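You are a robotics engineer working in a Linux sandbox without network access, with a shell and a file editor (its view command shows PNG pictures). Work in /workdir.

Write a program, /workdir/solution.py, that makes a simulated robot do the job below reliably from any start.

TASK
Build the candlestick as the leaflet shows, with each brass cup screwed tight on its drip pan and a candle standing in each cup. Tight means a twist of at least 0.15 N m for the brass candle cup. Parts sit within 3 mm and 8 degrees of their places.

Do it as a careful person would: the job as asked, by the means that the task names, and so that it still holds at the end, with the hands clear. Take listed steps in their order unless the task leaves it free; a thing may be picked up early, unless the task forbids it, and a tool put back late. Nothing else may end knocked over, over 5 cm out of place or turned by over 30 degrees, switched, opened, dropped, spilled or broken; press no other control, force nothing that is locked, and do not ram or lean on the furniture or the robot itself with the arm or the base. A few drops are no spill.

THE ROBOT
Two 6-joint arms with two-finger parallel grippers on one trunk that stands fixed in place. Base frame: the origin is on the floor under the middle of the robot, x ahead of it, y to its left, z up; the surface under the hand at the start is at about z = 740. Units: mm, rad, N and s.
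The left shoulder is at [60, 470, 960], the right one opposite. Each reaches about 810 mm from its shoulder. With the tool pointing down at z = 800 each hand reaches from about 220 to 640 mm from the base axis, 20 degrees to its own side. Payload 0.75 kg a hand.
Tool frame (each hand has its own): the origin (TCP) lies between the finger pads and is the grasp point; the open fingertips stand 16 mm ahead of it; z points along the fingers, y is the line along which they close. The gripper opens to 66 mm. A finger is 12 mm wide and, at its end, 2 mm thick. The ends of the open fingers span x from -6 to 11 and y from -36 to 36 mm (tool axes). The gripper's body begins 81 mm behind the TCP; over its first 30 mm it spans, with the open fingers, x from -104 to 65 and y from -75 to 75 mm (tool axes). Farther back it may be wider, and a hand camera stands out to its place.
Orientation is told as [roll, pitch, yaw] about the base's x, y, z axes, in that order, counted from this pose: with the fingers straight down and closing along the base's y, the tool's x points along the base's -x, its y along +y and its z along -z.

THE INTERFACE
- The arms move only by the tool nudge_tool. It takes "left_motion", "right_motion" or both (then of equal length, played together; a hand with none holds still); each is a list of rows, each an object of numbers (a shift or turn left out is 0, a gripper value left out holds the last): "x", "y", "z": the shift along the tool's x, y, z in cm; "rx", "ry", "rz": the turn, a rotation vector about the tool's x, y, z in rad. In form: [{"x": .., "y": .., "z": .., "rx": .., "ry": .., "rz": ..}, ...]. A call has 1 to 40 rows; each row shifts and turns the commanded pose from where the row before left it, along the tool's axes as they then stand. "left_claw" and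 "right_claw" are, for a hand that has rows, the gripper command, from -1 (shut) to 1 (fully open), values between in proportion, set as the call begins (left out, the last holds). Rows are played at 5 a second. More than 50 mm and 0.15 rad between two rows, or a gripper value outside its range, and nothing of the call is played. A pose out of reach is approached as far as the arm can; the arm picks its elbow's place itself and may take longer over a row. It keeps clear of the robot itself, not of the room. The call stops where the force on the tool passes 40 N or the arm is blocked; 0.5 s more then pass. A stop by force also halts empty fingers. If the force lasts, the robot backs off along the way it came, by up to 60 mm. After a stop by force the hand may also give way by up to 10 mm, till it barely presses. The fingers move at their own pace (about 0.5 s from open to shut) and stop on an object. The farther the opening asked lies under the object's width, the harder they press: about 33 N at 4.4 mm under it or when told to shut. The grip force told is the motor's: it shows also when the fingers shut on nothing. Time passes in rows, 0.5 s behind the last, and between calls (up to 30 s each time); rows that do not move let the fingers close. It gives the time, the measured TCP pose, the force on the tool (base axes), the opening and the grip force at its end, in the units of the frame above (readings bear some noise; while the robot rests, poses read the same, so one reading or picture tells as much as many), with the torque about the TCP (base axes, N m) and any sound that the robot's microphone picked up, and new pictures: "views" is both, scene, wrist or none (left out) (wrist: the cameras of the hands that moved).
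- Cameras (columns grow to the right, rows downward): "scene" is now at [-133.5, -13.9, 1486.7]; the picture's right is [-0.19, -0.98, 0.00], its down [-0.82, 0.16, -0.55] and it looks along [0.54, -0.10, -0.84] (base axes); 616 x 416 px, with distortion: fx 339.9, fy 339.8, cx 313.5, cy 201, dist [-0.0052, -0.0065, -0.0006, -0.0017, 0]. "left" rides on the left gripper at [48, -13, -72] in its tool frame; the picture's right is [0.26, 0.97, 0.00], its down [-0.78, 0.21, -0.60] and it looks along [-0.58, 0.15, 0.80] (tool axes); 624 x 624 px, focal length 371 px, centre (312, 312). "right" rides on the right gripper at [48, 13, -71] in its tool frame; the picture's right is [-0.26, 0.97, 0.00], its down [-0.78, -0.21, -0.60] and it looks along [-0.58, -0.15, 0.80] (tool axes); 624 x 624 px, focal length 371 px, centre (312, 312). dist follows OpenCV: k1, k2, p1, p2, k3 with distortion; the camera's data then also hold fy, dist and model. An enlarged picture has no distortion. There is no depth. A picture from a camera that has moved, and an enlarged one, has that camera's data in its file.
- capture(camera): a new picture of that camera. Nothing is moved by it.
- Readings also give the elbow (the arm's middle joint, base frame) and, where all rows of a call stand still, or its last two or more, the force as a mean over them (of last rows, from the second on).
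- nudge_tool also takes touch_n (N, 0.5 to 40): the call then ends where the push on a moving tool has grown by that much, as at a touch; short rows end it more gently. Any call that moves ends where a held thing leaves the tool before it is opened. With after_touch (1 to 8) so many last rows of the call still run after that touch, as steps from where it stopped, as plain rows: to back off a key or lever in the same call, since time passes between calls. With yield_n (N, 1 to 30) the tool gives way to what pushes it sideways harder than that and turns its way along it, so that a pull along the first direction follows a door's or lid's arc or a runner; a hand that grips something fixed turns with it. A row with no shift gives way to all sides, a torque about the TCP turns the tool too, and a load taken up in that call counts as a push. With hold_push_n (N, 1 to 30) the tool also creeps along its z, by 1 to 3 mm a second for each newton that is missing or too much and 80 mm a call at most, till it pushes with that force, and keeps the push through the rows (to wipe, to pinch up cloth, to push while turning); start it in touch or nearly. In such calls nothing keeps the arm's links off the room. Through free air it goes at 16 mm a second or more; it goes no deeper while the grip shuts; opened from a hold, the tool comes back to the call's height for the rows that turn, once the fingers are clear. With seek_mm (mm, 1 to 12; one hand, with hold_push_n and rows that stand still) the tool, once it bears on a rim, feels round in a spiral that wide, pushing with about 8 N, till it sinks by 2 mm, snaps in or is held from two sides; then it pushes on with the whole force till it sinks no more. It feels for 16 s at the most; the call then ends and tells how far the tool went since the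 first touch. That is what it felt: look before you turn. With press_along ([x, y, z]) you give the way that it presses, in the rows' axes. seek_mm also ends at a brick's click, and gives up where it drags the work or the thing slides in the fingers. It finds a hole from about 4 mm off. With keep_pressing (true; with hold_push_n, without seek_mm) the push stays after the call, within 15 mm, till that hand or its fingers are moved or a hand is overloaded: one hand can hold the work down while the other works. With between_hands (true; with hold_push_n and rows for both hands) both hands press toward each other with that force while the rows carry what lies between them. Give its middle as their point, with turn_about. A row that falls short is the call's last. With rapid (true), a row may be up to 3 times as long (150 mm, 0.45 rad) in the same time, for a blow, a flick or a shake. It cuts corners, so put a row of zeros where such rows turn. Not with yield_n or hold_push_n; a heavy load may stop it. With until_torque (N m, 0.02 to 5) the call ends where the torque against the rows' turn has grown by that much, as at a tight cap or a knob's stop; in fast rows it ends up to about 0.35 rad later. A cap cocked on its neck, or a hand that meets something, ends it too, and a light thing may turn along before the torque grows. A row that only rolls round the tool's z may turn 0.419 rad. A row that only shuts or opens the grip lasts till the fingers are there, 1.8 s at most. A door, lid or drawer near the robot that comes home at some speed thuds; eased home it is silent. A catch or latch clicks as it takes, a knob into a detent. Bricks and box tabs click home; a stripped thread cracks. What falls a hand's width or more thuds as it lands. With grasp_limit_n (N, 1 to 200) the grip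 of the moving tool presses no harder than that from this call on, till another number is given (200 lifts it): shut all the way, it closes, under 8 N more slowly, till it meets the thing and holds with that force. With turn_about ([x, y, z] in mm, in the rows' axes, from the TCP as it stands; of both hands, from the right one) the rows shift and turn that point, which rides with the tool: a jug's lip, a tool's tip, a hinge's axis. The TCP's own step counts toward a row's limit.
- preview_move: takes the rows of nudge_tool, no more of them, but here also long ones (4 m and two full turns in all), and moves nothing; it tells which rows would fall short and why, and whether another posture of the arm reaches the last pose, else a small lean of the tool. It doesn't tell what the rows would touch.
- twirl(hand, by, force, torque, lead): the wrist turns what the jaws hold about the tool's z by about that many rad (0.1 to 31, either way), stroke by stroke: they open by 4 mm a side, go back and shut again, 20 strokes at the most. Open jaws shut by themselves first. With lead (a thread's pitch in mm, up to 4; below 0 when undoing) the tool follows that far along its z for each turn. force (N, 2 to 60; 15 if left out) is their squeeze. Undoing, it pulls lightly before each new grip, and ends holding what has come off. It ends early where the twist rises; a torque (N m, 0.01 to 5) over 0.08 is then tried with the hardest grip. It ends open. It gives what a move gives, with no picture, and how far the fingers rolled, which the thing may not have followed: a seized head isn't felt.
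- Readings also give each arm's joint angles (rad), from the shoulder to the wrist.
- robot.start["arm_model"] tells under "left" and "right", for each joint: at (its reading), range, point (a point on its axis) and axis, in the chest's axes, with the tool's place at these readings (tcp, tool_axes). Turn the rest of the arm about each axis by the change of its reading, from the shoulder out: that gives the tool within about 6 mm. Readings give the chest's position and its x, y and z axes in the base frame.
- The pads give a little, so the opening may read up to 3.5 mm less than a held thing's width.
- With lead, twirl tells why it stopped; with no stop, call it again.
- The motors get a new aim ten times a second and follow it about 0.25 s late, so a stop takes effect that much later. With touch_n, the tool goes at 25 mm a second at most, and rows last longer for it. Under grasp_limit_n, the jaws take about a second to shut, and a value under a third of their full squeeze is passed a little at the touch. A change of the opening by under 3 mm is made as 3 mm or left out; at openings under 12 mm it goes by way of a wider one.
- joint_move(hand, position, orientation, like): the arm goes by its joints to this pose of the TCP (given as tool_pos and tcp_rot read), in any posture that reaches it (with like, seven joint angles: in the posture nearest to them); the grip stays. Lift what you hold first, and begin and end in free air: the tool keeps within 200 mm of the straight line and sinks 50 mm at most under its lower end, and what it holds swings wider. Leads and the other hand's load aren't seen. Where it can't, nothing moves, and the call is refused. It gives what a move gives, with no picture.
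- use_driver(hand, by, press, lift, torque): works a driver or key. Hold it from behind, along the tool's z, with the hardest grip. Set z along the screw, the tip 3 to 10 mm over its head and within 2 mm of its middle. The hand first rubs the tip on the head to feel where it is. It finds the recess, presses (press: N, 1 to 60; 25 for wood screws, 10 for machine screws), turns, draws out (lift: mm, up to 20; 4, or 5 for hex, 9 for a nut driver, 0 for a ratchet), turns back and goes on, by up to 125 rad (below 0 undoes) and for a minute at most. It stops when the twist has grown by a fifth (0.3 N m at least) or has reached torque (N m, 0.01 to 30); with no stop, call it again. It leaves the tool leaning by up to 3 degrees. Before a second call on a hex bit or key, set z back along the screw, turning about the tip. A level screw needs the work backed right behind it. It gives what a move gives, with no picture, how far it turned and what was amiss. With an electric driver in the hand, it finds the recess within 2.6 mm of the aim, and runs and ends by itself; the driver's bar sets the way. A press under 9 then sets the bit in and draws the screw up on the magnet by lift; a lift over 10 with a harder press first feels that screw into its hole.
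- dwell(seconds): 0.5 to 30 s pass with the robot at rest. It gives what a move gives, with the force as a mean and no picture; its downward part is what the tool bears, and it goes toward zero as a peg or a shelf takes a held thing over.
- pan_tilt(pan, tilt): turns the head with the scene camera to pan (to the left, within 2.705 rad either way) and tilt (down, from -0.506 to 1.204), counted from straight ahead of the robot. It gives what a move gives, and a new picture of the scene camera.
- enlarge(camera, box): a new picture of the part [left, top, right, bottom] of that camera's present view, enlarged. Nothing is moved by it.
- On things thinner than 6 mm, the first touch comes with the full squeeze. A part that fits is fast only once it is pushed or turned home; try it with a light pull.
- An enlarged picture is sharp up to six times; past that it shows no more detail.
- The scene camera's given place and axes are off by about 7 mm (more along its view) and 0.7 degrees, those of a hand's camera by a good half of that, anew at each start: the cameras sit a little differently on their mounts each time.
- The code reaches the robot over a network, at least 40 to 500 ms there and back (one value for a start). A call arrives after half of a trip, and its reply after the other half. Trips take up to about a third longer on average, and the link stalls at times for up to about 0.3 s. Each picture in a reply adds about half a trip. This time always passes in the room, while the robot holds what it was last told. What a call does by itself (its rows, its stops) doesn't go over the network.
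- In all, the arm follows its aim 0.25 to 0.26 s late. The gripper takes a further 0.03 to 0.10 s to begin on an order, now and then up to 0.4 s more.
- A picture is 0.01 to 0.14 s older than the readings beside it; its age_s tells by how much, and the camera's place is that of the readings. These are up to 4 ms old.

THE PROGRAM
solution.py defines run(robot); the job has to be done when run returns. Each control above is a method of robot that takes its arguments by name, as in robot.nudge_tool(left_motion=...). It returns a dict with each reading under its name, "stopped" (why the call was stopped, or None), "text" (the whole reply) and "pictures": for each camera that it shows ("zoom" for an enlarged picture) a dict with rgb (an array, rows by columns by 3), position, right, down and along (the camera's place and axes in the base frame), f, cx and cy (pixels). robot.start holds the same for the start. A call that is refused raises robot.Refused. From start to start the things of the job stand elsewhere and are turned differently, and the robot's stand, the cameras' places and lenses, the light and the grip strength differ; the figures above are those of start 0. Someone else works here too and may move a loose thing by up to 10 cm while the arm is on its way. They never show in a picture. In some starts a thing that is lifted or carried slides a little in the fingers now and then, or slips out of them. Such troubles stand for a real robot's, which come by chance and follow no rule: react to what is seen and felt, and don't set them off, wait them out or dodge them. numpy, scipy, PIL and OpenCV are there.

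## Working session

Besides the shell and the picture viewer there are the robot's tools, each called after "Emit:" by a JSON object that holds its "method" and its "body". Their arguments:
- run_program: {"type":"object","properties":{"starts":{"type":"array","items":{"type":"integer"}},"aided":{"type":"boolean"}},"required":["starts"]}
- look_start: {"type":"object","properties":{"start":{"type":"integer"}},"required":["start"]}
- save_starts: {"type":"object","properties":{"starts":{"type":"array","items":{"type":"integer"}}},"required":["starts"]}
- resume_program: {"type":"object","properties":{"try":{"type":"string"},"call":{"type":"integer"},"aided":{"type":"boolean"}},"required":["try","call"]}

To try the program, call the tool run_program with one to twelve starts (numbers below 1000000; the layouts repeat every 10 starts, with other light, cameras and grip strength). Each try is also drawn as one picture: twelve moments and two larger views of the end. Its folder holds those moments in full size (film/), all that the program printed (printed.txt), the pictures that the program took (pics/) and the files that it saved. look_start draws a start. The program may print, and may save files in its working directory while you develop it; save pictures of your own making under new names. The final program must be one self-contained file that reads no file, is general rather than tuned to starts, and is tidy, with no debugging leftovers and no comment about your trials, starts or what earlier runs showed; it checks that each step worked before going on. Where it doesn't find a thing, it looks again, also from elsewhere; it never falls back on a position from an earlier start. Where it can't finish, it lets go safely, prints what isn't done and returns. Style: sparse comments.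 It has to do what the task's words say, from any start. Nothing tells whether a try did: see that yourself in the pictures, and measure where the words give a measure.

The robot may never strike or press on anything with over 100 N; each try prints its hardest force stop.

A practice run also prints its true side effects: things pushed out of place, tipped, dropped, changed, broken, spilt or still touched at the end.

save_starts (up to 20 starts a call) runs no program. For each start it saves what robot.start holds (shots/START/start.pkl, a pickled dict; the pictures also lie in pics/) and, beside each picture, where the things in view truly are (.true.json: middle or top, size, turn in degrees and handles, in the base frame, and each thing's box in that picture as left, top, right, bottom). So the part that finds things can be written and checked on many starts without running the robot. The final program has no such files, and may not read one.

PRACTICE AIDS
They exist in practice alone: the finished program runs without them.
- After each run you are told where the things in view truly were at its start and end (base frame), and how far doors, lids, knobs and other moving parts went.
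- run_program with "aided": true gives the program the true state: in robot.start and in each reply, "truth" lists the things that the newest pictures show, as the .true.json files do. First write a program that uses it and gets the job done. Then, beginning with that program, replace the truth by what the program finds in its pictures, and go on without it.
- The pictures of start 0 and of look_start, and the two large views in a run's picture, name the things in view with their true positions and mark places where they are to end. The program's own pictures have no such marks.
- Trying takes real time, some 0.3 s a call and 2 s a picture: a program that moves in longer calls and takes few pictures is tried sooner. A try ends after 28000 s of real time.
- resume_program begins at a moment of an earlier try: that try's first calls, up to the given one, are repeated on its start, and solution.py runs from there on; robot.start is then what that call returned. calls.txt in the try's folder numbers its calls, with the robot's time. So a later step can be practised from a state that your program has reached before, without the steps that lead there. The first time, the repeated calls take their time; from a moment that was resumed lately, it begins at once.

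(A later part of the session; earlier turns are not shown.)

Emit:
{"method": "run_program", "body": {"starts": [30,31,32,33,34,35,36,37,38,39], "aided": true}}

```text
start 30: the program ran to its end; ended at 1956 s after 993 calls; force stops 0; side effects: none; picture: runs/035_start30/film.png
truly, at the start (base frame, mm): candlestick foot middle [556.0, -27.0, 819.0], turned -9.0 degrees; iron ball middle [675.0, -402.0, 760.0], turned 21.0 degrees; long candle arm middle [310.0, -45.0, 769.0], turned -90.0 degrees; brass spacer middle [622.0, -161.0, 757.0], turned -176.0 degrees; short candle arm middle [377.0, 124.0, 767.0], turned 175.0 degrees; drip pan middle [345.0, 299.0, 745.0], turned 69.0 degrees; beeswax candle middle [377.0, -75.0, 779.0], turned -37.0 degrees; drip pan middle [626.0, 253.0, 745.0], turned -19.0 degrees; beeswax candle middle [344.0, -312.0, 779.0], turned 104.0 degrees; drip pan middle [529.0, 264.0, 745.0], turned 25.0 degrees; beeswax candle middle [526.0, -342.0, 779.0], turned -162.0 degrees; drip pan middle [387.0, 200.0, 745.0], turned 64.0 degrees; beeswax candle middle [481.0, -221.0, 779.0], turned -45.0 degrees; drip pan middle [534.0, 181.0, 745.0], turned -3.0 degrees; beeswax candle middle [517.0, -134.0, 779.0], turned -18.0 degrees; brass candle cup middle [404.0, 29.0, 753.0], turned -19.0 degrees
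truly, at the end (base frame, mm): candlestick foot middle [322.0, -52.0, 819.0], turned 0.0 degrees; iron ball middle [323.0, -52.0, 782.0], turned -1.0 degrees; long candle arm middle [322.0, -52.0, 800.0], turned 90.0 degrees; short candle arm middle [322.0, -52.0, 856.0], turned -180.0 degrees; drip pan middle [322.0, -171.0, 821.0], turned -22.0 degrees; beeswax candle middle [323.0, 66.0, 873.0], turned 115.0 degrees; drip pan middle [322.0, -51.0, 889.0], turned -45.0 degrees; beeswax candle middle [322.0, -170.0, 873.0], turned -92.0 degrees; drip pan middle [241.0, -52.0, 869.0], turned -125.0 degrees; beeswax candle middle [241.0, -51.0, 921.0], turned 17.0 degrees; drip pan middle [323.0, 65.0, 821.0], turned -141.0 degrees; beeswax candle middle [405.0, -51.0, 921.0], turned 76.0 degrees; drip pan middle [404.0, -52.0, 869.0], turned 60.0 degrees; beeswax candle middle [322.0, -52.0, 941.0], turned -122.0 degrees; brass candle cup middle [323.0, 66.0, 836.0], turned 64.0 degrees; brass candle cup middle [322.0, -52.0, 904.0], turned -133.0 degrees
calls 993 cpu 115 undone 0

start 31: the program ran to its end; ended at 2252 s after 1125 calls; force stops 0; side effects: none; picture: runs/035_start31/film.png
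truly, at the start (base frame, mm): candlestick foot middle [536.0, 153.0, 819.0], turned -73.0 degrees; iron ball middle [517.0, -20.0, 760.0], turned -104.0 degrees; long candle arm middle [378.0, 114.0, 769.0], turned 67.0 degrees; brass spacer middle [383.0, -95.0, 757.0], turned -159.0 degrees; short candle arm middle [726.0, 365.0, 767.0], turned 28.0 degrees; drip pan middle [350.0, 441.0, 745.0], turned -80.0 degrees; beeswax candle middle [529.0, -264.0, 779.0], turned -38.0 degrees; drip pan middle [315.0, 334.0, 745.0], turned -96.0 degrees; beeswax candle middle [319.0, -43.0, 779.0], turned -9.0 degrees; drip pan middle [471.0, 309.0, 745.0], turned 38.0 degrees; beeswax candle middle [431.0, -118.0, 779.0], turned 130.0 degrees; drip pan middle [556.0, 311.0, 745.0], turned -179.0 degrees; beeswax candle middle [480.0, -201.0, 779.0], turned 49.0 degrees; drip pan middle [663.0, 510.0, 745.0], turned -159.0 degrees; beeswax candle middle [469.0, -243.0, 779.0], turned 13.0 degrees; brass candle cup middle [286.0, -160.0, 753.0], turned 62.0 degrees
truly, at the end (base frame, mm): candlestick foot middle [345.0, 53.0, 819.0], turned -58.0 degrees; iron ball middle [345.0, 53.0, 782.0], turned -58.0 degrees; long candle arm middle [345.0, 53.0, 800.0], turned -149.0 degrees; brass spacer middle [346.0, 53.0, 835.0], turned -61.0 degrees; short candle arm middle [345.0, 53.0, 856.0], turned -59.0 degrees; drip pan middle [304.0, 123.0, 869.0], turned 132.0 degrees; beeswax candle middle [303.0, 124.0, 921.0], turned -127.0 degrees; drip pan middle [244.0, -7.0, 821.0], turned -160.0 degrees; beeswax candle middle [447.0, 113.0, 873.0], turned 21.0 degrees; drip pan middle [448.0, 113.0, 821.0], turned 128.0 degrees; beeswax candle middle [244.0, -7.0, 873.0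], turned -2.0 degrees; drip pan middle [388.0, -18.0, 869.0], turned -125.0 degrees; beeswax candle middle [346.0, 53.0, 941.0], turned -85.0 degrees; drip pan middle [345.0, 52.0, 889.0], turned -167.0 degrees; beeswax candle middle [387.0, -18.0, 921.0], turned 44.0 degrees; brass candle cup middle [244.0, -7.0, 836.0], turned -119.0 degrees
calls 1125 cpu 115 undone 0

start 32: the program ran to its end; ended at 2025 s after 1063 calls; force stops 0; side effects: none; picture: runs/035_start32/film.png
truly, at the start (base frame, mm): candlestick foot middle [489.0, 87.0, 819.0], turned -93.0 degrees; iron ball middle [459.0, -17.0, 760.0], turned 1.0 degrees; long candle arm middle [328.0, -79.0, 769.0], turned -103.0 degrees; brass spacer middle [529.0, -233.0, 757.0], turned 167.0 degrees; short candle arm middle [690.0, 440.0, 767.0], turned 49.0 degrees; drip pan middle [339.0, 240.0, 745.0], turned 174.0 degrees; beeswax candle middle [644.0, -240.0, 779.0], turned 122.0 degrees; drip pan middle [413.0, 327.0, 745.0], turned -3.0 degrees; beeswax candle middle [597.0, 74.0, 779.0], turned 114.0 degrees; drip pan middle [325.0, 326.0, 745.0], turned 4.0 degrees; beeswax candle middle [601.0, 23.0, 779.0], turned -144.0 degrees; drip pan middle [375.0, 128.0, 745.0], turned -178.0 degrees; beeswax candle middle [509.0, -70.0, 779.0], turned -98.0 degrees; drip pan middle [555.0, 253.0, 745.0], turned -71.0 degrees; beeswax candle middle [484.0, -284.0, 779.0], turned -148.0 degrees; brass candle cup middle [522.0, -149.0, 753.0], turned -126.0 degrees
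truly, at the end (base frame, mm): candlestick foot middle [307.0, -7.0, 819.0], turned -66.0 degrees; iron ball middle [307.0, -7.0, 782.0], turned 24.0 degrees; long candle arm middle [307.0, -6.0, 800.0], turned -65.0 degrees; brass spacer middle [307.0, -6.0, 835.0], turned 27.0 degrees; short candle arm middle [307.0, -6.0, 856.0], turned 25.0 degrees; drip pan middle [257.0, 100.0, 821.0], turned 49.0 degrees; beeswax candle middle [382.0, 29.0, 921.0], turned 147.0 degrees; drip pan middle [381.0, 29.0, 869.0], turned -7.0 degrees; beeswax candle middle [233.0, -42.0, 921.0], turned 168.0 degrees; drip pan middle [308.0, -6.0, 889.0], turned 2.0 degrees; beeswax candle middle [307.0, -7.0, 941.0], turned -161.0 degrees; drip pan middle [357.0, -114.0, 821.0], turned -152.0 degrees; beeswax candle middle [257.0, 101.0, 873.0], turned -75.0 degrees; drip pan middle [234.0, -41.0, 869.0], turned 104.0 degrees; beeswax candle middle [357.0, -114.0, 873.0], turned -79.0 degrees; brass candle cup middle [357.0, -113.0, 836.0], turned 65.0 degrees
calls 1063 cpu 88 undone 0

start 33: the program ran to its end; ended at 649 s after 382 calls; force stops 0; side effects: none; picture: runs/035_start33/film.png
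truly, at the start (base frame, mm): candlestick foot middle [556.0, -15.0, 819.0], turned -78.0 degrees; iron ball middle [733.0, -261.0, 760.0], turned -75.0 degrees; long candle arm middle [374.0, -46.0, 769.0], turned -120.0 degrees; brass spacer middle [706.0, -192.0, 757.0], turned -45.0 degrees; short candle arm middle [671.0, 298.0, 767.0], turned -63.0 degrees; drip pan middle [439.0, 322.0, 745.0], turned 0.0 degrees; beeswax candle middle [515.0, -213.0, 779.0], turned 179.0 degrees; drip pan middle [563.0, 179.0, 745.0], turned -101.0 degrees; beeswax candle middle [395.0, -310.0, 779.0], turned -133.0 degrees; drip pan middle [366.0, 149.0, 745.0], turned 158.0 degrees; beeswax candle middle [696.0, -86.0, 779.0], turned -50.0 degrees; drip pan middle [471.0, 135.0, 745.0], turned -168.0 degrees; beeswax candle middle [480.0, -372.0, 779.0], turned -12.0 degrees; drip pan middle [552.0, 310.0, 745.0], turned -112.0 degrees; beeswax candle middle [567.0, -325.0, 779.0], turned -45.0 degrees; brass candle cup middle [454.0, -264.0, 753.0], turned -176.0 degrees
truly, at the end (base frame, mm): candlestick foot middle [365.0, -54.0, 819.0], turned -118.0 degrees; iron ball middle [679.0, -338.0, 760.0], turned -156.0 degrees; long candle arm middle [364.0, 307.0, 769.0], turned 113.0 degrees; brass spacer middle [706.0, -192.0, 757.0], turned -45.0 degrees; short candle arm middle [671.0, 298.0, 767.0], turned -63.0 degrees; drip pan middle [439.0, 322.0, 745.0], turned 0.0 degrees; beeswax candle middle [515.0, -213.0, 779.0], turned 179.0 degrees; drip pan middle [563.0, 179.0, 745.0], turned -101.0 degrees; beeswax candle middle [395.0, -310.0, 779.0], turned -133.0 degrees; drip pan middle [366.0, 149.0, 745.0], turned 158.0 degrees; beeswax candle middle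 [696.0, -86.0, 779.0], turned -50.0 degrees; drip pan middle [471.0, 135.0, 745.0], turned -168.0 degrees; beeswax candle middle [480.0, -372.0, 779.0], turned -12.0 degrees; drip pan middle [552.0, 310.0, 745.0], turned -112.0 degrees; beeswax candle middle [567.0, -325.0, 779.0], turned -46.0 degrees; brass candle cup middle [441.0, -178.0, 757.0], turned 52.0 degrees
calls 370 cpu 48 undone 19

start 34: the program ran to its end; ended at 2316 s after 1020 calls; force stops 0; side effects: none; picture: runs/035_start34/film.png
truly, at the start (base frame, mm): candlestick foot middle [487.0, -15.0, 819.0], turned -88.0 degrees; iron ball middle [376.0, -31.0, 760.0], turned 141.0 degrees; long candle arm middle [307.0, -26.0, 769.0], turned -88.0 degrees; brass spacer middle [467.0, -115.0, 757.0], turned 50.0 degrees; short candle arm middle [628.0, 161.0, 767.0], turned 72.0 degrees; drip pan middle [608.0, 334.0, 745.0], turned 48.0 degrees; beeswax candle middle [501.0, 83.0, 779.0], turned -56.0 degrees; drip pan middle [537.0, 190.0, 745.0], turned -22.0 degrees; beeswax candle middle [714.0, -303.0, 779.0], turned 37.0 degrees; drip pan middle [512.0, 287.0, 745.0], turned -112.0 degrees; beeswax candle middle [600.0, -63.0, 779.0], turned 20.0 degrees; drip pan middle [289.0, 168.0, 745.0], turned -140.0 degrees; beeswax candle middle [390.0, -296.0, 779.0], turned 152.0 degrees; drip pan middle [381.0, 299.0, 745.0], turned -38.0 degrees; beeswax candle middle [287.0, -277.0, 779.0], turned -40.0 degrees; brass candle cup middle [373.0, 117.0, 753.0], turned -45.0 degrees
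truly, at the end (base frame, mm): candlestick foot middle [315.0, -23.0, 819.0], turned -119.0 degrees; iron ball middle [316.0, -23.0, 782.0], turned 150.0 degrees; long candle arm middle [315.0, -23.0, 800.0], turned -118.0 degrees; brass spacer middle [315.0, -23.0, 835.0], turned -26.0 degrees; short candle arm middle [315.0, -23.0, 856.0], turned -28.0 degrees; drip pan middle [371.0, 82.0, 821.0], turned -26.0 degrees; beeswax candle middle [260.0, -128.0, 873.0], turned 110.0 degrees; drip pan middle [243.0, 15.0, 869.0], turned 114.0 degrees; beeswax candle middle [316.0, -23.0, 941.0], turned -6.0 degrees; drip pan middle [388.0, -62.0, 869.0], turned 9.0 degrees; beeswax candle middle [388.0, -61.0, 921.0], turned 67.0 degrees; drip pan middle [259.0, -127.0, 821.0], turned -49.0 degrees; beeswax candle middle [371.0, 81.0, 873.0], turned 63.0 degrees; drip pan middle [315.0, -23.0, 889.0], turned -111.0 degrees; beeswax candle middle [243.0, 16.0, 921.0], turned 111.0 degrees; brass candle cup middle [371.0, 81.0, 836.0], turned 27.0 degrees
calls 1020 cpu 80 undone 0

start 35: the program ran to its end; ended at 1992 s after 1074 calls; force stops 0; side effects: none; picture: runs/035_start35/film.png
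truly, at the start (base frame, mm): candlestick foot middle [571.0, 80.0, 819.0], turned -103.0 degrees; iron ball middle [509.0, -205.0, 760.0], turned 97.0 degrees; long candle arm middle [305.0, 47.0, 769.0], turned 93.0 degrees; brass spacer middle [691.0, -145.0, 757.0], turned 103.0 degrees; short candle arm middle [611.0, 401.0, 767.0], turned 105.0 degrees; drip pan middle [508.0, 395.0, 745.0], turned 28.0 degrees; beeswax candle middle [453.0, 0.0, 779.0], turned 68.0 degrees; drip pan middle [305.0, 238.0, 745.0], turned 166.0 degrees; beeswax candle middle [367.0, 78.0, 779.0], turned -141.0 degrees; drip pan middle [613.0, 221.0, 745.0], turned -58.0 degrees; beeswax candle middle [469.0, -58.0, 779.0], turned -73.0 degrees; drip pan middle [513.0, 260.0, 745.0], turned 162.0 degrees; beeswax candle middle [535.0, -27.0, 779.0], turned 71.0 degrees; drip pan middle [395.0, 241.0, 745.0], turned 123.0 degrees; beeswax candle middle [428.0, -250.0, 779.0], turned 94.0 degrees; brass candle cup middle [305.0, -269.0, 753.0], turned 89.0 degrees
truly, at the end (base frame, mm): candlestick foot middle [310.0, -3.0, 819.0], turned -149.0 degrees; iron ball middle [310.0, -3.0, 782.0], turned 31.0 degrees; long candle arm middle [310.0, -3.0, 800.0], turned 122.0 degrees; brass spacer middle [310.0, -3.0, 835.0], turned -146.0 degrees; short candle arm middle [310.0, -3.0, 856.0], turned -148.0 degrees; drip pan middle [373.0, -103.0, 821.0], turned 179.0 degrees; beeswax candle middle [240.0, -47.0, 921.0], turned -156.0 degrees; drip pan middle [379.0, 41.0, 869.0], turned -54.0 degrees; beeswax candle middle [372.0, -103.0, 873.0], turned -53.0 degrees; drip pan middle [310.0, -2.0, 889.0], turned 154.0 degrees; beeswax candle middle [310.0, -3.0, 941.0],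 turned 139.0 degrees; drip pan middle [247.0, 97.0, 821.0], turned 43.0 degrees; beeswax candle middle [379.0, 41.0, 921.0], turned 74.0 degrees; drip pan middle [241.0, -46.0, 869.0], turned -175.0 degrees; beeswax candle middle [247.0, 97.0, 873.0], turned 20.0 degrees; brass candle cup middle [372.0, -103.0, 836.0], turned -18.0 degrees
calls 1074 cpu 89 undone 0

start 36: the program ran to its end; ended at 5054 s after 2327 calls; force stops 1, the hardest at 43 N; side effects: light cup on the floor; picture: runs/035_start36/film.png
truly, at the start (base frame, mm): candlestick foot middle [513.0, 58.0, 819.0], turned -8.0 degrees; iron ball middle [389.0, -83.0, 760.0], turned -83.0 degrees; long candle arm middle [344.0, 152.0, 769.0], turned -89.0 degrees; brass spacer middle [284.0, -216.0, 757.0], turned -99.0 degrees; short candle arm middle [569.0, 194.0, 767.0], turned -161.0 degrees; drip pan middle [556.0, 456.0, 745.0], turned -173.0 degrees; beeswax candle middle [421.0, 253.0, 779.0], turned -108.0 degrees; drip pan middle [557.0, 329.0, 745.0], turned 64.0 degrees; beeswax candle middle [517.0, -75.0, 779.0], turned -142.0 degrees; drip pan middle [292.0, 337.0, 745.0], turned -94.0 degrees; beeswax candle middle [653.0, -142.0, 779.0], turned -84.0 degrees; drip pan middle [650.0, 330.0, 745.0], turned -106.0 degrees; beeswax candle middle [713.0, -192.0, 779.0], turned 12.0 degrees; drip pan middle [459.0, 333.0, 745.0], turned -131.0 degrees; beeswax candle middle [293.0, -166.0, 779.0], turned -11.0 degrees; brass candle cup middle [398.0, 101.0, 753.0], turned 169.0 degrees
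truly, at the end (base frame, mm): candlestick foot middle [285.0, 24.0, 819.0], turned 40.0 degrees; iron ball middle [285.0, 24.0, 782.0], turned -49.0 degrees; long candle arm middle [285.0, 24.0, 800.0], turned 130.0 degrees; brass spacer middle [285.0, 24.0, 835.0], turned -50.0 degrees; short candle arm middle [285.0, 24.0, 857.0], turned 41.0 degrees; drip pan middle [347.0, 77.0, 869.0], turned -176.0 degrees; beeswax candle middle [421.0, 253.0, 779.0], turned -108.0 degrees; drip pan middle [209.0, 115.0, 821.0], turned -134.0 degrees; beeswax candle middle [517.0, -75.0, 779.0], turned -142.0 degrees; drip pan middle [361.0, -65.0, 821.0], turned 52.0 degrees; beeswax candle middle [653.0, -142.0, 779.0], turned -84.0 degrees; drip pan middle [285.0, 24.0, 889.0], turned -20.0 degrees; beeswax candle middle [713.0, -192.0, 779.0], turned 12.0 degrees; drip pan middle [222.0, -29.0, 869.0], turned 54.0 degrees; beeswax candle middle [293.0, -166.0, 779.0], turned -11.0 degrees; brass candle cup middle [347.0, 78.0, 884.0], turned -157.0 degrees
calls 2327 cpu 271 undone 7

start 37: the program ran to its end; ended at 1620 s after 1058 calls; force stops 0; side effects: none; picture: runs/035_start37/film.png
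truly, at the start (base frame, mm): candlestick foot middle [549.0, 200.0, 819.0], turned 4.0 degrees; iron ball middle [513.0, -133.0, 760.0], turned 132.0 degrees; long candle arm middle [309.0, 80.0, 769.0], turned -90.0 degrees; brass spacer middle [444.0, -131.0, 757.0], turned 49.0 degrees; short candle arm middle [762.0, 381.0, 767.0], turned -32.0 degrees; drip pan middle [258.0, 475.0, 745.0], turned -65.0 degrees; beeswax candle middle [504.0, 54.0, 779.0], turned -68.0 degrees; drip pan middle [382.0, 340.0, 745.0], turned 176.0 degrees; beeswax candle middle [462.0, -190.0, 779.0], turned 175.0 degrees; drip pan middle [427.0, 243.0, 745.0], turned 69.0 degrees; beeswax candle middle [423.0, -31.0, 779.0], turned -16.0 degrees; drip pan middle [409.0, 148.0, 745.0], turned -166.0 degrees; beeswax candle middle [629.0, 65.0, 779.0], turned -11.0 degrees; drip pan middle [575.0, 318.0, 745.0], turned -112.0 degrees; beeswax candle middle [573.0, 83.0, 779.0], turned -117.0 degrees; brass candle cup middle [469.0, -21.0, 753.0], turned 0.0 degrees
truly, at the end (base frame, mm): candlestick foot middle [298.0, 12.0, 819.0], turned -26.0 degrees; iron ball middle [500.0, -126.0, 760.0], turned 31.0 degrees; long candle arm middle [286.0, 216.0, 769.0], turned -90.0 degrees; brass spacer middle [444.0, -131.0, 757.0], turned 49.0 degrees; short candle arm middle [762.0, 381.0, 767.0], turned -32.0 degrees; drip pan middle [258.0, 475.0, 745.0], turned -65.0 degrees; beeswax candle middle [486.0, 355.0, 779.0], turned -143.0 degrees; drip pan middle [382.0, 340.0, 745.0], turned 176.0 degrees; beeswax candle middle [462.0, -190.0, 779.0], turned 175.0 degrees; drip pan middle [427.0, 243.0, 745.0], turned 69.0 degrees; beeswax candle middle [376.0, -216.0, 779.0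], turned 165.0 degrees; drip pan middle [580.0, 428.0, 745.0], turned 29.0 degrees; beeswax candle middle [629.0, 65.0, 779.0], turned -11.0 degrees; drip pan middle [575.0, 318.0, 745.0], turned -112.0 degrees; beeswax candle middle [573.0, 83.0, 779.0], turned -117.0 degrees; brass candle cup middle [320.0, 412.0, 757.0], turned -128.0 degrees
calls 1058 cpu 114 undone 19

start 38: the program ran to its end; ended at 1841 s after 132 calls; force stops 0; side effects: light long arm on the floor; picture: runs/035_start38/film.png
truly, at the start (base frame, mm): candlestick foot middle [487.0, -88.0, 819.0], turned -91.0 degrees; iron ball middle [664.0, -411.0, 760.0], turned 66.0 degrees; long candle arm middle [297.0, -78.0, 769.0], turned -88.0 degrees; brass spacer middle [317.0, -453.0, 757.0], turned 73.0 degrees; short candle arm middle [600.0, 87.0, 767.0], turned 68.0 degrees; drip pan middle [406.0, 156.0, 745.0], turned 59.0 degrees; beeswax candle middle [294.0, -341.0, 779.0], turned -58.0 degrees; drip pan middle [305.0, 163.0, 745.0], turned 26.0 degrees; beeswax candle middle [617.0, -88.0, 779.0], turned 167.0 degrees; drip pan middle [413.0, 242.0, 745.0], turned -92.0 degrees; beeswax candle middle [404.0, -249.0, 779.0], turned -34.0 degrees; drip pan middle [410.0, 29.0, 745.0], turned -18.0 degrees; beeswax candle middle [440.0, -205.0, 779.0], turned -86.0 degrees; drip pan middle [489.0, 173.0, 745.0], turned 76.0 degrees; beeswax candle middle [443.0, -321.0, 779.0], turned -99.0 degrees; brass candle cup middle [363.0, -136.0, 753.0], turned 75.0 degrees
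truly, at the end (base frame, mm): candlestick foot middle [487.0, -88.0, 819.0], turned -91.0 degrees; iron ball middle [664.0, -411.0, 760.0], turned 66.0 degrees; long candle arm middle [225.0, -213.0, 12.0], turned -129.0 degrees; brass spacer middle [317.0, -453.0, 757.0], turned 73.0 degrees; short candle arm middle [600.0, 87.0, 767.0], turned 68.0 degrees; drip pan middle [406.0, 156.0, 745.0], turned 59.0 degrees; beeswax candle middle [294.0, -341.0, 779.0], turned -58.0 degrees; drip pan middle [305.0, 163.0, 745.0], turned 26.0 degrees; beeswax candle middle [617.0, -88.0, 779.0], turned 167.0 degrees; drip pan middle [413.0, 242.0, 745.0], turned -92.0 degrees; beeswax candle middle [404.0, -249.0, 779.0], turned -34.0 degrees; drip pan middle [410.0, 29.0, 745.0], turned -18.0 degrees; beeswax candle middle [440.0, -205.0, 779.0], turned -86.0 degrees; drip pan middle [489.0, 173.0, 745.0], turned 76.0 degrees; beeswax candle middle [443.0, -321.0, 779.0], turned -99.0 degrees; brass candle cup middle [363.0, -136.0, 753.0], turned 75.0 degrees
calls 132 cpu 1481 undone 20

start 39: the program ran to its end; ended at 1781 s after 961 calls; force stops 0; side effects: none; picture: runs/035_start39/film.png
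truly, at the start (base frame, mm): candlestick foot middle [481.0, -106.0, 819.0], turned -93.0 degrees; iron ball middle [606.0, -159.0, 760.0], turned 160.0 degrees; long candle arm middle [269.0, -146.0, 769.0], turned -90.0 degrees; brass spacer middle [469.0, -278.0, 757.0], turned 170.0 degrees; short candle arm middle [690.0, 244.0, 767.0], turned -106.0 degrees; drip pan middle [413.0, 43.0, 745.0], turned 8.0 degrees; beeswax candle middle [631.0, 25.0, 779.0], turned -37.0 degrees; drip pan middle [308.0, 240.0, 745.0], turned 17.0 degrees; beeswax candle middle [283.0, -451.0, 779.0], turned -32.0 degrees; drip pan middle [536.0, 11.0, 745.0], turned -94.0 degrees; beeswax candle middle [672.0, -472.0, 779.0], turned -22.0 degrees; drip pan middle [471.0, 190.0, 745.0], turned 69.0 degrees; beeswax candle middle [655.0, -343.0, 779.0], turned 175.0 degrees; drip pan middle [570.0, 164.0, 745.0], turned 13.0 degrees; beeswax candle middle [516.0, -359.0, 779.0], turned 78.0 degrees; brass candle cup middle [348.0, -104.0, 753.0], turned -71.0 degrees
truly, at the end (base frame, mm): candlestick foot middle [352.0, -51.0, 819.0], turned -112.0 degrees; iron ball middle [352.0, -51.0, 782.0], turned -115.0 degrees; long candle arm middle [352.0, -51.0, 800.0], turned 158.0 degrees; brass spacer middle [352.0, -51.0, 835.0], turned 162.0 degrees; short candle arm middle [352.0, -51.0, 856.0], turned -112.0 degrees; drip pan middle [382.0, 25.0, 869.0], turned 107.0 degrees; beeswax candle middle [462.0, -95.0, 873.0], turned -88.0 degrees; drip pan middle [462.0, -95.0, 821.0], turned -141.0 degrees; beeswax candle middle [383.0, 25.0, 921.0], turned -129.0 degrees; drip pan middle [352.0, -50.0, 889.0], turned -130.0 degrees; beeswax candle middle [352.0, -50.0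, 941.0], turned 46.0 degrees; drip pan middle [243.0, -7.0, 821.0], turned 137.0 degrees; beeswax candle middle [322.0, -127.0, 921.0], turned -117.0 degrees; drip pan middle [322.0, -127.0, 869.0], turned 3.0 degrees; beeswax candle middle [243.0, -6.0, 873.0], turned 57.0 degrees; brass candle cup middle [383.0, 25.0, 884.0], turned 104.0 degrees
calls 961 cpu 82 undone 0
```

```bash
cd /workdir; for s in 30 31 32 33 34 35 36 37 38 39; do echo == $s; grep -aE "Trying|Stopping|While|Not done|Trace|INSPECT|TEXT|ANCHOR" runs/035_start$s/log.txt | cut -c1-170 | head -24; done
```

```text
== 30
[112 273]   TEXT nudge_tool stopped in row 23 (right hand): the held thing left the tool; the commanded pose is now the measured one
[112 273] Trying again: the right hand was stopped: stopped in row 23 (right hand): the held thing left the tool; the commanded pose is now the measured one.
[113 274] Trying again: the cup slipped out of the fingers.
[196 455]   TEXT nudge_tool stopped in row 4 (right hand): the held thing left the tool; the commanded pose is now the measured one
[196 455] Trying again: the right hand was stopped: stopped in row 4 (right hand): the held thing left the tool; the commanded pose is now the measured one.
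[197 456] Trying again: the ball slipped out of the fingers.
== 31
[120 294]   TEXT nudge_tool stopped in row 4 (left hand): the held thing left the tool; the commanded pose is now the measured one
[120 294] Trying again: the left hand was stopped: stopped in row 4 (left hand): the held thing left the tool; the commanded pose is now the measured one.
[121 296] Trying again: the cup slipped out of the fingers.
[201 446]   TEXT nudge_tool stopped in row 4 (right hand): the held thing left the tool; the commanded pose is now the measured one
[201 446] Trying again: the right hand was stopped: stopped in row 4 (right hand): the held thing left the tool; the commanded pose is now the measured one.
[202 448] Trying again: the cup slipped out of the fingers.
[476 943]   TEXT nudge_tool stopped in row 8 (left hand): the held thing left the tool; the commanded pose is now the measured one
[476 943] Trying again: the left hand was stopped: stopped in row 8 (left hand): the held thing left the tool; the commanded pose is now the measured one.
[477 945] Trying again: the pan slipped out of the fingers.
[516 1009]   TEXT nudge_tool stopped in row 4 (left hand): the held thing left the tool; the commanded pose is now the measured one
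[516 1009] Trying again: the left hand was stopped: stopped in row 4 (left hand): the held thing left the tool; the commanded pose is now the measured one.
[517 1011] Trying again: the pan slipped out of the fingers.
[1086 2182] Trying again: the candle does not sit in its place.
[1087 2183] INSPECT candle [383.3 -19.5 884.6]
== 32
[883 1721] Trying again: the candle does not sit in its place.
[883 1721] INSPECT candle [259.7 100.3 837.3]
== 33
[302 569] Trying again: the ball would not go on.
[304 574]   TEXT nudge_tool right hand out of reach, approached as far as the arm can: row 16 (row 16: joint 2 at its end (1 is at the shoulder); short by 10.0 mm and 0.0
[305 575]   ANCHOR None
[307 577]   TEXT nudge_tool right hand out of reach, approached as far as the arm can: row 1 (row 1: joint 2 at its end (1 is at the shoulder); short by 11.0 mm and 0.017
[307 577]   ANCHOR None
[307 577] Trying again: the right hand fell short of its goal.
[310 581]   TEXT nudge_tool right hand out of reach, approached as far as the arm can: row 2 (row 2: joint 2 at its end (1 is at the shoulder); short by 7.0 mm and 0.017 
[311 582]   ANCHOR None
[311 582] Trying again: the right hand fell short of its goal.
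[314 586]   TEXT nudge_tool right hand out of reach, approached as far as the arm can: row 2 (row 2: joint 2 at its end (1 is at the shoulder); short by 6.0 mm and 0.017 
[315 587]   ANCHOR None
[315 587] Trying again: the right hand fell short of its goal.
[318 592]   TEXT nudge_tool right hand out of reach, approached as far as the arm can: row 6 (row 6: joint 2 at its end (1 is at the shoulder); short by 9.0 mm and 0.0 ra
[319 593]   ANCHOR None
[321 594]   TEXT nudge_tool right hand out of reach, approached as far as the arm can: row 1 (row 1: joint 2 at its end (1 is at the shoulder); short by 12.0 mm and 0.035
[322 595]   ANCHOR None
[322 595] Trying again: the right hand fell short of its goal.
[325 599]   TEXT nudge_tool right hand out of reach, approached as far as the arm can: row 2 (row 2: joint 2 at its end (1 is at the shoulder); short by 7.0 mm and 0.017 
[326 600]   ANCHOR None
[328 602]   TEXT nudge_tool right hand out of reach, approached as far as the arm can: row 1 (row 1: joint 2 at its end (1 is at the shoulder); short by 5.0 mm and 0.0 ra
[329 602]   ANCHOR None
[329 602] Trying again: the right hand fell short of its goal.
[332 606]   TEXT nudge_tool right hand out of reach, approached as far as the arm can: row 1 (row 1: joint 2 at its end (1 is at the shoulder); short by 4.0 mm and 0.0 ra
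[333 607]   ANCHOR None
== 34
== 35
== 36
[40 127] Trying again: the cup is not where it was.
[709 1491]   TEXT nudge_tool stopped in row 12 (right hand): the held thing left the tool; the commanded pose is now the measured one
[711 1497] Trying again: the cup slipped out of the fingers.
[759 1630]   TEXT nudge_tool stopped in row 10 (right hand): the force on the tool passed its limit at 43 N (the readings are from after the stop); the commanded pose is 
[763 1636] Trying again: the cup is not seen in the fingers.
[775 1669] Trying again: the cup is not where it was.
[833 1812] Trying again: the cup is not seen in the fingers.
[891 1944] Trying again: the cup is not seen in the fingers.
[956 2085] Trying again: the cup is not seen in the fingers.
[1018 2219] Trying again: the cup is not seen in the fingers.
[1080 2364] Trying again: the cup is not seen in the fingers.
[1149 2521] Trying again: the cup is not seen in the fingers.
[1213 2669] Trying again: the cup is not seen in the fingers.
[1275 2805] Trying again: the cup is not seen in the fingers.
[1336 2948] Trying again: the cup is not seen in the fingers.
[1396 3080] Trying again: the cup is not seen in the fingers.
[1466 3222] Trying again: the cup is not seen in the fingers.
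[1528 3358] Trying again: the cup is not seen in the fingers.
[1593 3496] Trying again: the cup is not seen in the fingers.
[1659 3639] Trying again: the cup is not seen in the fingers.
[1723 3787] Trying again: the cup is not seen in the fingers.
[1772 3894] Trying again: the cup is not seen in the fingers.
[1835 4030] Trying again: the cup is not seen in the fingers.
[1897 4165] Trying again: the cup is not seen in the fingers.
== 37
[246 504] Trying again: the foot did not stay where it was put.
[339 628] Trying again: the ball would not go on.
[442 770] Trying again: the ball would not go on.
[551 920] Trying again: the ball would not go on.
[639 1038] Trying again: the ball would not go on.
[743 1178] Trying again: the ball would not go on.
[843 1322] Trying again: the ball would not go on.
[939 1452] Trying again: the ball would not go on.
[1043 1594] Trying again: the ball would not go on.
[1043 1594] Stopping: the ball would not go on
[1058 1620] Not done: ball, long arm, spacer, short arm, pan, pan, pan, pan, pan, cup, cup, cup, cup, cup, candle, candle, candle, candle, candle.
== 38
[30 100]   TEXT nudge_tool heard: thud, thud | stopped in row 5 (right hand): the held thing left the tool; the commanded pose is now the measured one
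[30 100] Trying again: the right hand was stopped: stopped in row 5 (right hand): the held thing left the tool; the commanded pose is now the measured one.
[31 102] Trying again: the long arm slipped out of the fingers.
[81 967] Trying again: the long arm is not found.
[131 1819] Trying again: the long arm is not found.
[131 1819] Stopping: the long arm is not found
[132 1841] Not done: ball, long arm, spacer, short arm, pan, pan, pan, pan, pan, cup, cup, cup, cup, cup, candle, candle, candle, candle, candle.
== 39
[477 846] Trying again: the cup is not where it was.
```

```bash
cd /workdir; grep -av "rehearse" runs/035_start38/log.txt | sed -n 14,30p | cut -c1-260; tail -n +28 runs/035_start38/calls.txt | head -4 | cut -c1-300; ls runs/035_start38 | head -30; ls runs/035_start38/film
```

```text
[22 63]   look r foo0.95 lon0.92 cup0.96 sho0.00! pan0.88
[22 63]   bias [ 12.3   1.   -1.5 -54.    0.7  -2.5] [ 4.   3.6 -0.3] flange [ 3.3  0.2 -0.2]
[22 63] STEP cpu 17 wall 116 rss 173
[22 63] SITE [330. -25.] -47
[22 63] PICK right long arm rest 0 [302.6 -77.9 768.5] open 42.8 tilt 0 q [ 1.  -0.8  1.4  0.1  0.9 -0.6]
[23 88]   look r lon0.96/178 d[0.  0.6 0.2] r[-0.1 -0.  -0. ] e[ 5.5  0.3 -0.5]y-0 cup0.92 pan0.00! pan0.94 sho0.00! pan0.84 pan0.00!
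[27 95]   sink True 0.1,0.4,10.2 0.7,-0.7,6.6 -0.3,-0.1,3.3 0.2,-0.0,-0.8 Fz 2.4
[28 96]   grip 0 -> 24.7 33.0
[29 98] DOWN [ 379.  -412.   769.6] rest 0
[30 100]   TEXT nudge_tool heard: thud, thud | stopped in row 5 (right hand): the held thing left the tool; the commanded pose is now the measured one
[30 100] Trying again: the right hand was stopped: stopped in row 5 (right hand): the held thing left the tool; the commanded pose is now the measured one.
[30 100] STEP cpu 39 wall 199 rss 173
[30 100] RECOVER right long arm
[31 102]   grip 0 -> 0.0 25.9
[31 102] Trying again: the long arm slipped out of the fingers.
[31 102] STEP cpu 39 wall 201 rss 173
[31 102] RECOVER right None
28 96.4 s nudge_tool
29 98.1 s nudge_tool
30 100.2 s nudge_tool
31 101.8 s nudge_tool
c22.pkl
c30.pkl
c31.pkl
c81.pkl
calls.txt
film
film.png
k100.pkl
k102.pkl
k103.pkl
k105.pkl
k106.pkl
k108.pkl
k109.pkl
k111.pkl
k112.pkl
k113.pkl
k114.pkl
k115.pkl
k116.pkl
k118.pkl
k119.pkl
k121.pkl
k122.pkl
k124.pkl
k125.pkl
k127.pkl
k128.pkl
k130.pkl
k131.pkl
00_0s.png
01_35s.png
02_88s.png
03_135s.png
04_229s.png
05_330s.png
06_470s.png
07_611s.png
08_839s.png
09_1121s.png
10_1528s.png
11_1841s.png
```

```bash
cd /workdir; awk '/PICK.*ball/{f=1} f' runs/035_start33/log.txt | grep -av rehearse | head -64 | cut -c1-230
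```

```text
[228 452] PICK right ball rest 0 [ 727.7 -259.8  760. ] open 58 tilt 36 q [ 0.3 -0.2  0.5  0.1  0.7 -0.3]
[229 459]   look r bal0.89/95 d[ 0.9 -0.6 -0.1] r[-0. -0.  2.] e[-4.6  0.8 -0. ]y-1 spa0.92
[235 467]   sink True 0.2,1.5,9.0 1.9,-0.7,5.6 -1.5,1.7,-0.2 0.8,0.6,1.6 -1.2,-1.3,-3.6 -0.0,0.4,-1.4 Fz -2.5
[236 468]   grip 0 -> 40.9 33.2
[238 474] FIT ball [359.3 -51.  762. ]
[239 480]   look r bal0.73/49 d[-3.2  0.3  0.2] r[ 1.4 11.6 -1.1] e[-3.4  1.4  0. ]y-4t3 foo0.94/46 d[ 0.6  0.2 -0.1] r[0.1 0.  1.7] e[-5.2  1.8 -0.3]y-2 cup0.90 cup0.88 can1.00 rac1.00 cup0.94
[241 483]   offset [ -0.    0.5 147.3]
[241 483]   look r bal0.77/51 d[-0.2  0.3 -0.1] r[  0.5   0.8 -20.7] e[-3.2  1.4  0.4]y-24t12 foo0.88/43 d[-0.  -0.2 -0.1] r[0.  0.1 0.6] e[-5.1  1.7 -0.3]y-1 cup0.90 can1.00 rac0.99 cup0.96
[241 483]   offset [ -0.6   0.7 147.4]
[244 487]   sink True -0.2,0.9,10.0 -0.5,-0.7,6.6 -0.2,-0.4,3.1 -0.2,0.1,-0.7 Fz 0.1
[252 497]   sink False -0.2,0.1,28.3 -0.0,0.7,27.3 0.4,0.9,27.2 -0.9,-0.7,19.3 -0.5,-0.6,15.5 0.8,-0.3,13.4 1.4,-0.1,13.4 2.0,0.1,13.3 2.5,0.2,13.2 Fz 11.5
[252 497]   offset [  2.2   1.2 121.6]
[254 501]   look r bal0.84/57 d[-2.7 -1.2  0.8] r[-2.7  6.4  2.9] e[-4.5  1.4  0.6]y-21t5 foo0.90/35 d[ 0.4  0.2 -0. ] r[0.  0.  0.3] e[-4.9  1.7 -0.3]y-1 cup0.86 can0.94 rac0.99
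[256 504]   offset [  1.3  -0.2 146.5]
[256 504]   look r bal0.78/53 d[-0.3  0.  -0. ] r[-0.   0.4 -0.5] e[-4.1  2.1  0.7]y-22t11 foo0.94/44 d[ 0.1 -0.  -0.2] r[0.  0.  0.2] e[-4.7  1.7 -0.3]y-1 can1.00 rac0.99
[256 504]   offset [  0.8  -0.3 146.7]
[264 514]   sink True 0.6,-0.6,9.3 -0.8,1.0,6.6 0.8,-2.0,2.4 -0.5,0.1,1.2 -0.7,0.5,-0.2 0.6,-0.8,-0.4 0.7,-1.0,-0.6 0.7,-0.8,-0.6 0.4,-0.8,-0.6 Fz -4.0
[272 524]   sink False 0.4,-0.8,28.4 -0.3,2.4,27.9 -1.2,0.9,20.8 -0.8,0.8,19.7 -0.5,0.2,16.3 0.1,0.7,13.6 0.9,0.9,13.5 1.0,1.0,13.5 1.9,1.3,13.3 Fz 10.1
[272 524]   offset [  1.2   2.  121.7]
[274 527]   look r bal0.75/51 d[-0.   0.1  0.1] r[-0.   0.2 29.7] e[-3.3  1.8  0.1]y9t4 foo0.91/32 d[ 0.1  0.1 -0. ] r[0.  0.  0.2] e[-4.6  1.8 -0.3]y-1 can1.00 rac1.00
[276 531]   offset [  0.5  -1.5 146.6]
[276 531]   look r bal0.58/37 d[0.4 0.3 0.1] r[ 0.4  0.1 24.9] e[-3.1  2.3  0.7]y33t4 foo0.84/36 d[-0.2  0.  -0. ] r[0.  0.1 0.1] e[-4.6  1.8 -0.3]y-0 cup0.84 can1.00 rac0.96 cup0.97
[276 531]   offset [  0.9  -1.1 146.7]
[280 537]   sink True 0.4,-1.4,9.3 0.2,-1.6,4.1 0.5,0.9,0.1 0.2,0.6,-0.4 -0.0,0.3,-0.4 Fz -5.3
[290 549]   sink False -0.0,0.3,28.6 -0.1,0.2,26.8 -0.2,-0.1,24.9 -0.2,-0.5,20.8 0.1,-0.1,17.8 -0.2,-0.8,12.9 -0.0,-0.4,10.7 -0.7,1.0,8.5 -0.3,0.9,8.5 -0.0,0.9,8.4 0.4,1.1,8.2 Fz 8.7
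[290 549]   offset [ -0.1   1.2 116.6]
[292 553]   look r bal0.70/46 d[-2.7 -0.5 -0. ] r[ 6.6  3.8 44.7] e[-3.7  1.5  0.3]y-12t3 foo0.74/28 d[ 0.1 -0.1 -0. ] r[ 0.   0.  -0.2] e[-4.5  2.6 -0.3]y4 cup0.85 cup0.88 can1.00 rac0.97 can0.97
[294 558]   offset [  4.   -0.4 136.6]
[294 558]   look r bal0.64/41 d[-0.2  0.4  0.1] r[ 0.4  0.4 -0.7] e[-4.5  1.8  0.9]y-12t10 foo0.93/50 d[ 0.2 -0.4 -0. ] r[-0.   0.   0.1] e[-4.6  2.3 -0.3]y4 cup0.92 can1.00 cup0.91 rac1.00 can0.91 cup0.93
[294 558]   offset [  3.3   0.1 136.7]
[298 564]   sink False 3.0,-1.3,-0.7 -2.1,-0.4,-6.4 2.3,-0.2,-3.1 -2.1,-0.4,-7.5 2.5,2.3,11.0 Fz -1.4
[301 568]   sink False 2.5,2.3,40.0 -0.3,-1.3,21.9 -1.7,-1.7,22.7 -0.5,1.5,27.7 Fz -3.2
[301 568]   offset [ -1.1   1.2 136.1]
[302 569] Trying again: the ball would not go on.
[302 569] STEP cpu 45 wall 933 rss 239
[302 569] RECOVER right ball
[303 570]   grip 0 -> 40.9 31.9
[303 570] DOWN [ 686.3 -326.4  740. ] rest 0
[304 574]   TEXT nudge_tool right hand out of reach, approached as far as the arm can: row 16 (row 16: joint 2 at its end (1 is at the shoulder); short by 10.0 mm and 0.0 rad)
[305 575]   ANCHOR None
[306 575]   look r bal0.67/43 d[-0.1  0.2 -0.1] r[-0.  -0.1  1.2] e[-3.9  2.   0.6]y-12t4
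[307 577]   TEXT nudge_tool right hand out of reach, approached as far as the arm can: row 1 (row 1: joint 2 at its end (1 is at the shoulder); short by 11.0 mm and 0.017 rad)
[307 577]   ANCHOR None
[307 577] Trying again: the right hand fell short of its goal.
[307 577] STEP cpu 45 wall 952 rss 239
[307 577] RECOVER right ball
[308 578]   grip 0 -> 40.9 32.8
[309 580] DOWN [ 686.3 -326.4  740. ] rest 0
[310 581]   TEXT nudge_tool right hand out of reach, approached as far as the arm can: row 2 (row 2: joint 2 at its end (1 is at the shoulder); short by 7.0 mm and 0.017 rad)
[311 582]   ANCHOR None
[311 582] Trying again: the right hand fell short of its goal.
[311 582] STEP cpu 45 wall 965 rss 239
[311 582] RECOVER right ball
[312 583]   grip 0 -> 40.9 33.4
[313 585] DOWN [ 686.3 -326.4  740. ] rest 0
[314 586]   TEXT nudge_tool right hand out of reach, approached as far as the arm can: row 2 (row 2: joint 2 at its end (1 is at the shoulder); short by 6.0 mm and 0.017 rad)
[315 587]   ANCHOR None
[315 587] Trying again: the right hand fell short of its goal.
[315 587] STEP cpu 46 wall 975 rss 239
[315 587] RECOVER right ball
[316 588]   grip 0 -> 40.9 33.3
[317 590] DOWN [ 686.3 -326.4  740. ] rest 0
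[318 592]   TEXT nudge_tool right hand out of reach, approached as far as the arm can: row 6 (row 6: joint 2 at its end (1 is at the shoulder); short by 9.0 mm and 0.0 rad)
[319 593]   ANCHOR None
```

```bash
cd /workdir; awk '/PICK.*foot/{f=1} f' runs/035_start37/log.txt | grep -av rehearse | grep -aE "look|Trying|PICK|FIT|adopt|sink F" | head -34 | cut -c1-200; python3 - <<'E'
import cv2,numpy as np
ims=[cv2.resize(cv2.imread(f'/workdir/runs/035_start33/o{n}.jpg')[140:480,140:480],None,fx=1.4,fy=1.4) for n in (239,241,274)]
cv2.imwrite('/workdir/m.png',np.hstack(ims))
E
```

```text
[226 465] PICK left foot rest 0 [552.3 204.1 818.7] open 35.6 tilt 20 q [-0.4 -0.7  1.2 -0.2  0.8  0.4]
[227 467]   look l foo0.82/150 d[0.2 0.1 0.2] r[ -0.    0.  -28.2] e[ 3.5  4.4 -0.2]y10 pan0.91 can0.00! can1.00 rac0.00!
[228 470]   look l foo0.94/82 d[-0.2 -0.1 -0.1] r[ 0.   0.1 -0.6] e[ 3.5  4.3 -0.2]y10 can0.98 pan0.80 can1.00 pan0.87 can1.00 pan0.98 sho0.94
[228 470] PICK left foot rest 0 [552.5 204.3 818.8] open 35.6 tilt 36 q [-0.3 -0.6  1.2 -0.8  0.8  1.5]
[229 474]   look l foo0.83/190 d[ 0.3 -1.1 -0.1] r[ -0.   0. -10.] e[ 3.8  3.8 -0.2]y-0 can0.97 can1.00 rac0.90
[230 478]   look l foo0.93/83 d[-0.1  0.3 -0.1] r[-0.  0.  0.] e[ 3.7  4.1 -0.2]y-0 can0.98 pan0.81 can0.96 pan0.91 can1.00 pan0.94 sho0.95
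[230 478] PICK left foot rest 0 [552.7 204.1 818.8] open 35.6 tilt 20 q [-0.6 -0.7  1.1  0.2  0.9 -0.8]
[231 480]   look l foo0.87/161 d[-0.   0.3  0.2] r[ 0.  -0.   0.4] e[ 3.6  4.3 -0.1]y0 can0.95 can1.00 pan0.86 pan0.91 sho0.91
[246 504]   look l foo0.14!/26 d[-0.1  0.1 -0.1] r[0. 0. 0.] e[37.  -9.7 -0.3]y11 cup0.97 spa0.00! rac0.66 can0.00! can0.00! bal0.54! can0.00!
[246 504]   adopt: unknown ['foot']
[246 504] Trying again: the foot did not stay where it was put.
[253 509]   adopt: unknown []
[253 509] PICK right ball rest 0 [ 517.8 -129.   760.1] open 58 tilt 0 q [ 0.7 -0.3  0.7 -0.1  1.3 -0.9]
[254 516]   look r bal0.98/114 d[ 0.1  0.  -0. ] r[-0.  -0.  -0.1] e[4.8 4.  0.1]y1 rac0.98 spa0.91 can1.00 can1.00
[260 524] FIT ball [301.6  14.  762. ]
[261 530]   look r bal0.79/70 d[-0.1 -0.1 -0. ] r[-0.1 -0.  -0.4] e[ 3.7  4.6 -0.9]y0t1 foo0.88/58 d[-0.4 -0.3  0.1] r[-0.   0.1  0.5] e[ 4.5  4.  -0.3]y-17 lon0.87
[263 533]   look r bal0.75/62 d[ 0. -0.  0.] r[-0.  -0.  -0.1] e[ 4.   4.5 -0.1]y0t1 foo1.00/56 d[0.3 0.2 0. ] r[ 0.  -0.   0.4] e[ 4.8  4.  -0.3]y-16 lon0.89
[275 547]   sink False 0.1,0.3,27.9 -0.3,-0.4,22.9 -0.6,-0.8,20.0 0.2,0.3,19.4 0.2,1.1,17.6 -0.2,-0.5,12.1 -0.5,-0.7,10.1 0.1,0.1,9.3 0.1,0.3,8.8 0.0,0.6,8.3 0.6,0.7,8.3 Fz 16.2
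[277 550]   look r bal0.76/68 d[-0.2  0.   0.3] r[-0.   1.6 -0. ] e[ 4.6  4.2 -0.8]y1t3 foo0.89/57 d[0.  0.3 0.1] r[-0.  0. -0.] e[ 4.8  4.2 -0.3]y-16 lon0.87
[279 553]   look r bal0.70/57 d[-1.8  0.7 -0.2] r[ 0.8  2.6 -0.3] e[ 3.4  5.3 -0.3]y0t1 foo1.00/62 d[-0.  -0.1 -0. ] r[-0.   0.   0.2] e[ 4.9  4.3 -0.3]y-16 lon0.91 cup0.83
[296 574]   sink False -0.5,0.3,26.7 -0.2,1.8,24.7 -0.7,0.5,19.3 -0.8,0.3,16.6 0.9,0.5,15.6 -0.2,-0.1,11.8 0.1,0.1,11.8 0.1,0.0,11.8 1.2,-0.1,11.6 Fz 7.8
[298 577]   look r bal0.77/74 d[-0.4 -0.3  0. ] r[-0.4  1.9  0.1] e[ 4.2  4.4 -1. ]y-0t3 foo0.91/60 d[-0.6  0.   0.1] r[ 0.   0.1 -0.1] e[ 4.6  4.3 -0.3]y-16 lon0.87
[300 580]   look r bal0.75/60 d[-0.1 -0.1 -0. ] r[-0.2  0.5  0. ] e[ 3.5  4.5 -0.3]y0t1 foo1.00/54 d[ 0.2 -0.2  0. ] r[-0. -0.  0.] e[ 4.7  4.3 -0.3]y-16 lon0.95 cup0.77
[316 599]   sink False 0.1,-0.4,29.8 0.7,0.6,28.5 0.5,0.2,25.8 -0.4,0.6,21.8 1.0,-0.5,18.6 -0.9,0.5,15.2 -0.5,0.1,12.3 -0.4,0.3,10.0 -0.1,0.9,9.9 -0.4,0.8,8.1 -0.3,0.7,8.1 -0.2,0.8,8.1 Fz 8.9
[318 602]   look r bal0.86/78 d[-0.1 -0.1  0. ] r[-0.1  0.5  0. ] e[ 4.   5.1 -0.7]y-0t1 foo0.94/59 d[-0.3 -0.1  0.1] r[0.  0.  0.1] e[ 4.5  4.3 -0.3]y-16 lon0.78
[320 605]   look r bal0.78/62 d[-0.1 -0.  -0. ] r[-0.1  0.2 -0. ] e[ 4.2  5.  -1.2]y-0 foo1.00/55 d[ 0.1 -0.   0. ] r[-0.   0.   0.2] e[ 4.5  4.4 -0.3]y-16 lon0.94 cup0.78
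[338 626]   sink False -0.8,0.7,27.4 1.1,1.7,27.2 -0.5,-0.0,21.2 -0.5,0.3,20.4 -0.2,0.5,18.1 2.2,-0.4,15.9 1.0,-1.3,11.8 1.1,-1.0,11.7 1.6,-0.5,11.7 2.6,-0.2,11.3 Fz 10.4
[339 628] Trying again: the ball would not go on.
[342 642]   look r bal0.99/109 d[-0.5 -0.8  0.2] r[-2.5  1.6 -0. ] e[ 4.5  5.2 -0.1]y0t5 rac0.92 can0.97 spa0.00! cup0.00! can0.98 cup0.00! cup0.00!
[350 651]   sink False -1.4,2.3,12.6 -1.8,0.7,5.6 -2.8,0.2,2.6 -2.9,-0.1,1.4 -2.1,0.1,1.4 -1.8,0.3,1.4 -1.3,0.8,1.5 -0.6,1.0,1.2 Fz 6.4
[353 656]   look r bal1.00/115 d[-0.5 -0.2 -0.1] r[-0.  0.  0.] e[ 4.   4.9 -0. ]y0 rac0.95 can0.96 spa0.90 cup0.62 can0.90 cup0.00! cup0.84
[353 656] PICK right ball rest 0 [ 517.  -128.1  760. ] open 58 tilt 0 q [ 0.7 -0.4  0.7 -0.1  1.2  2.5]
[354 658]   look r bal0.95/111 d[ 0.2  0.1 -0.1] r[ 0.  -0.   0.1] e[ 4.  5. -0.]y0 rac0.86 can0.99 spa0.94 cup0.71 can1.00 cup0.00! cup0.00!
[360 665] FIT ball [301.4  14.5 762. ]
```

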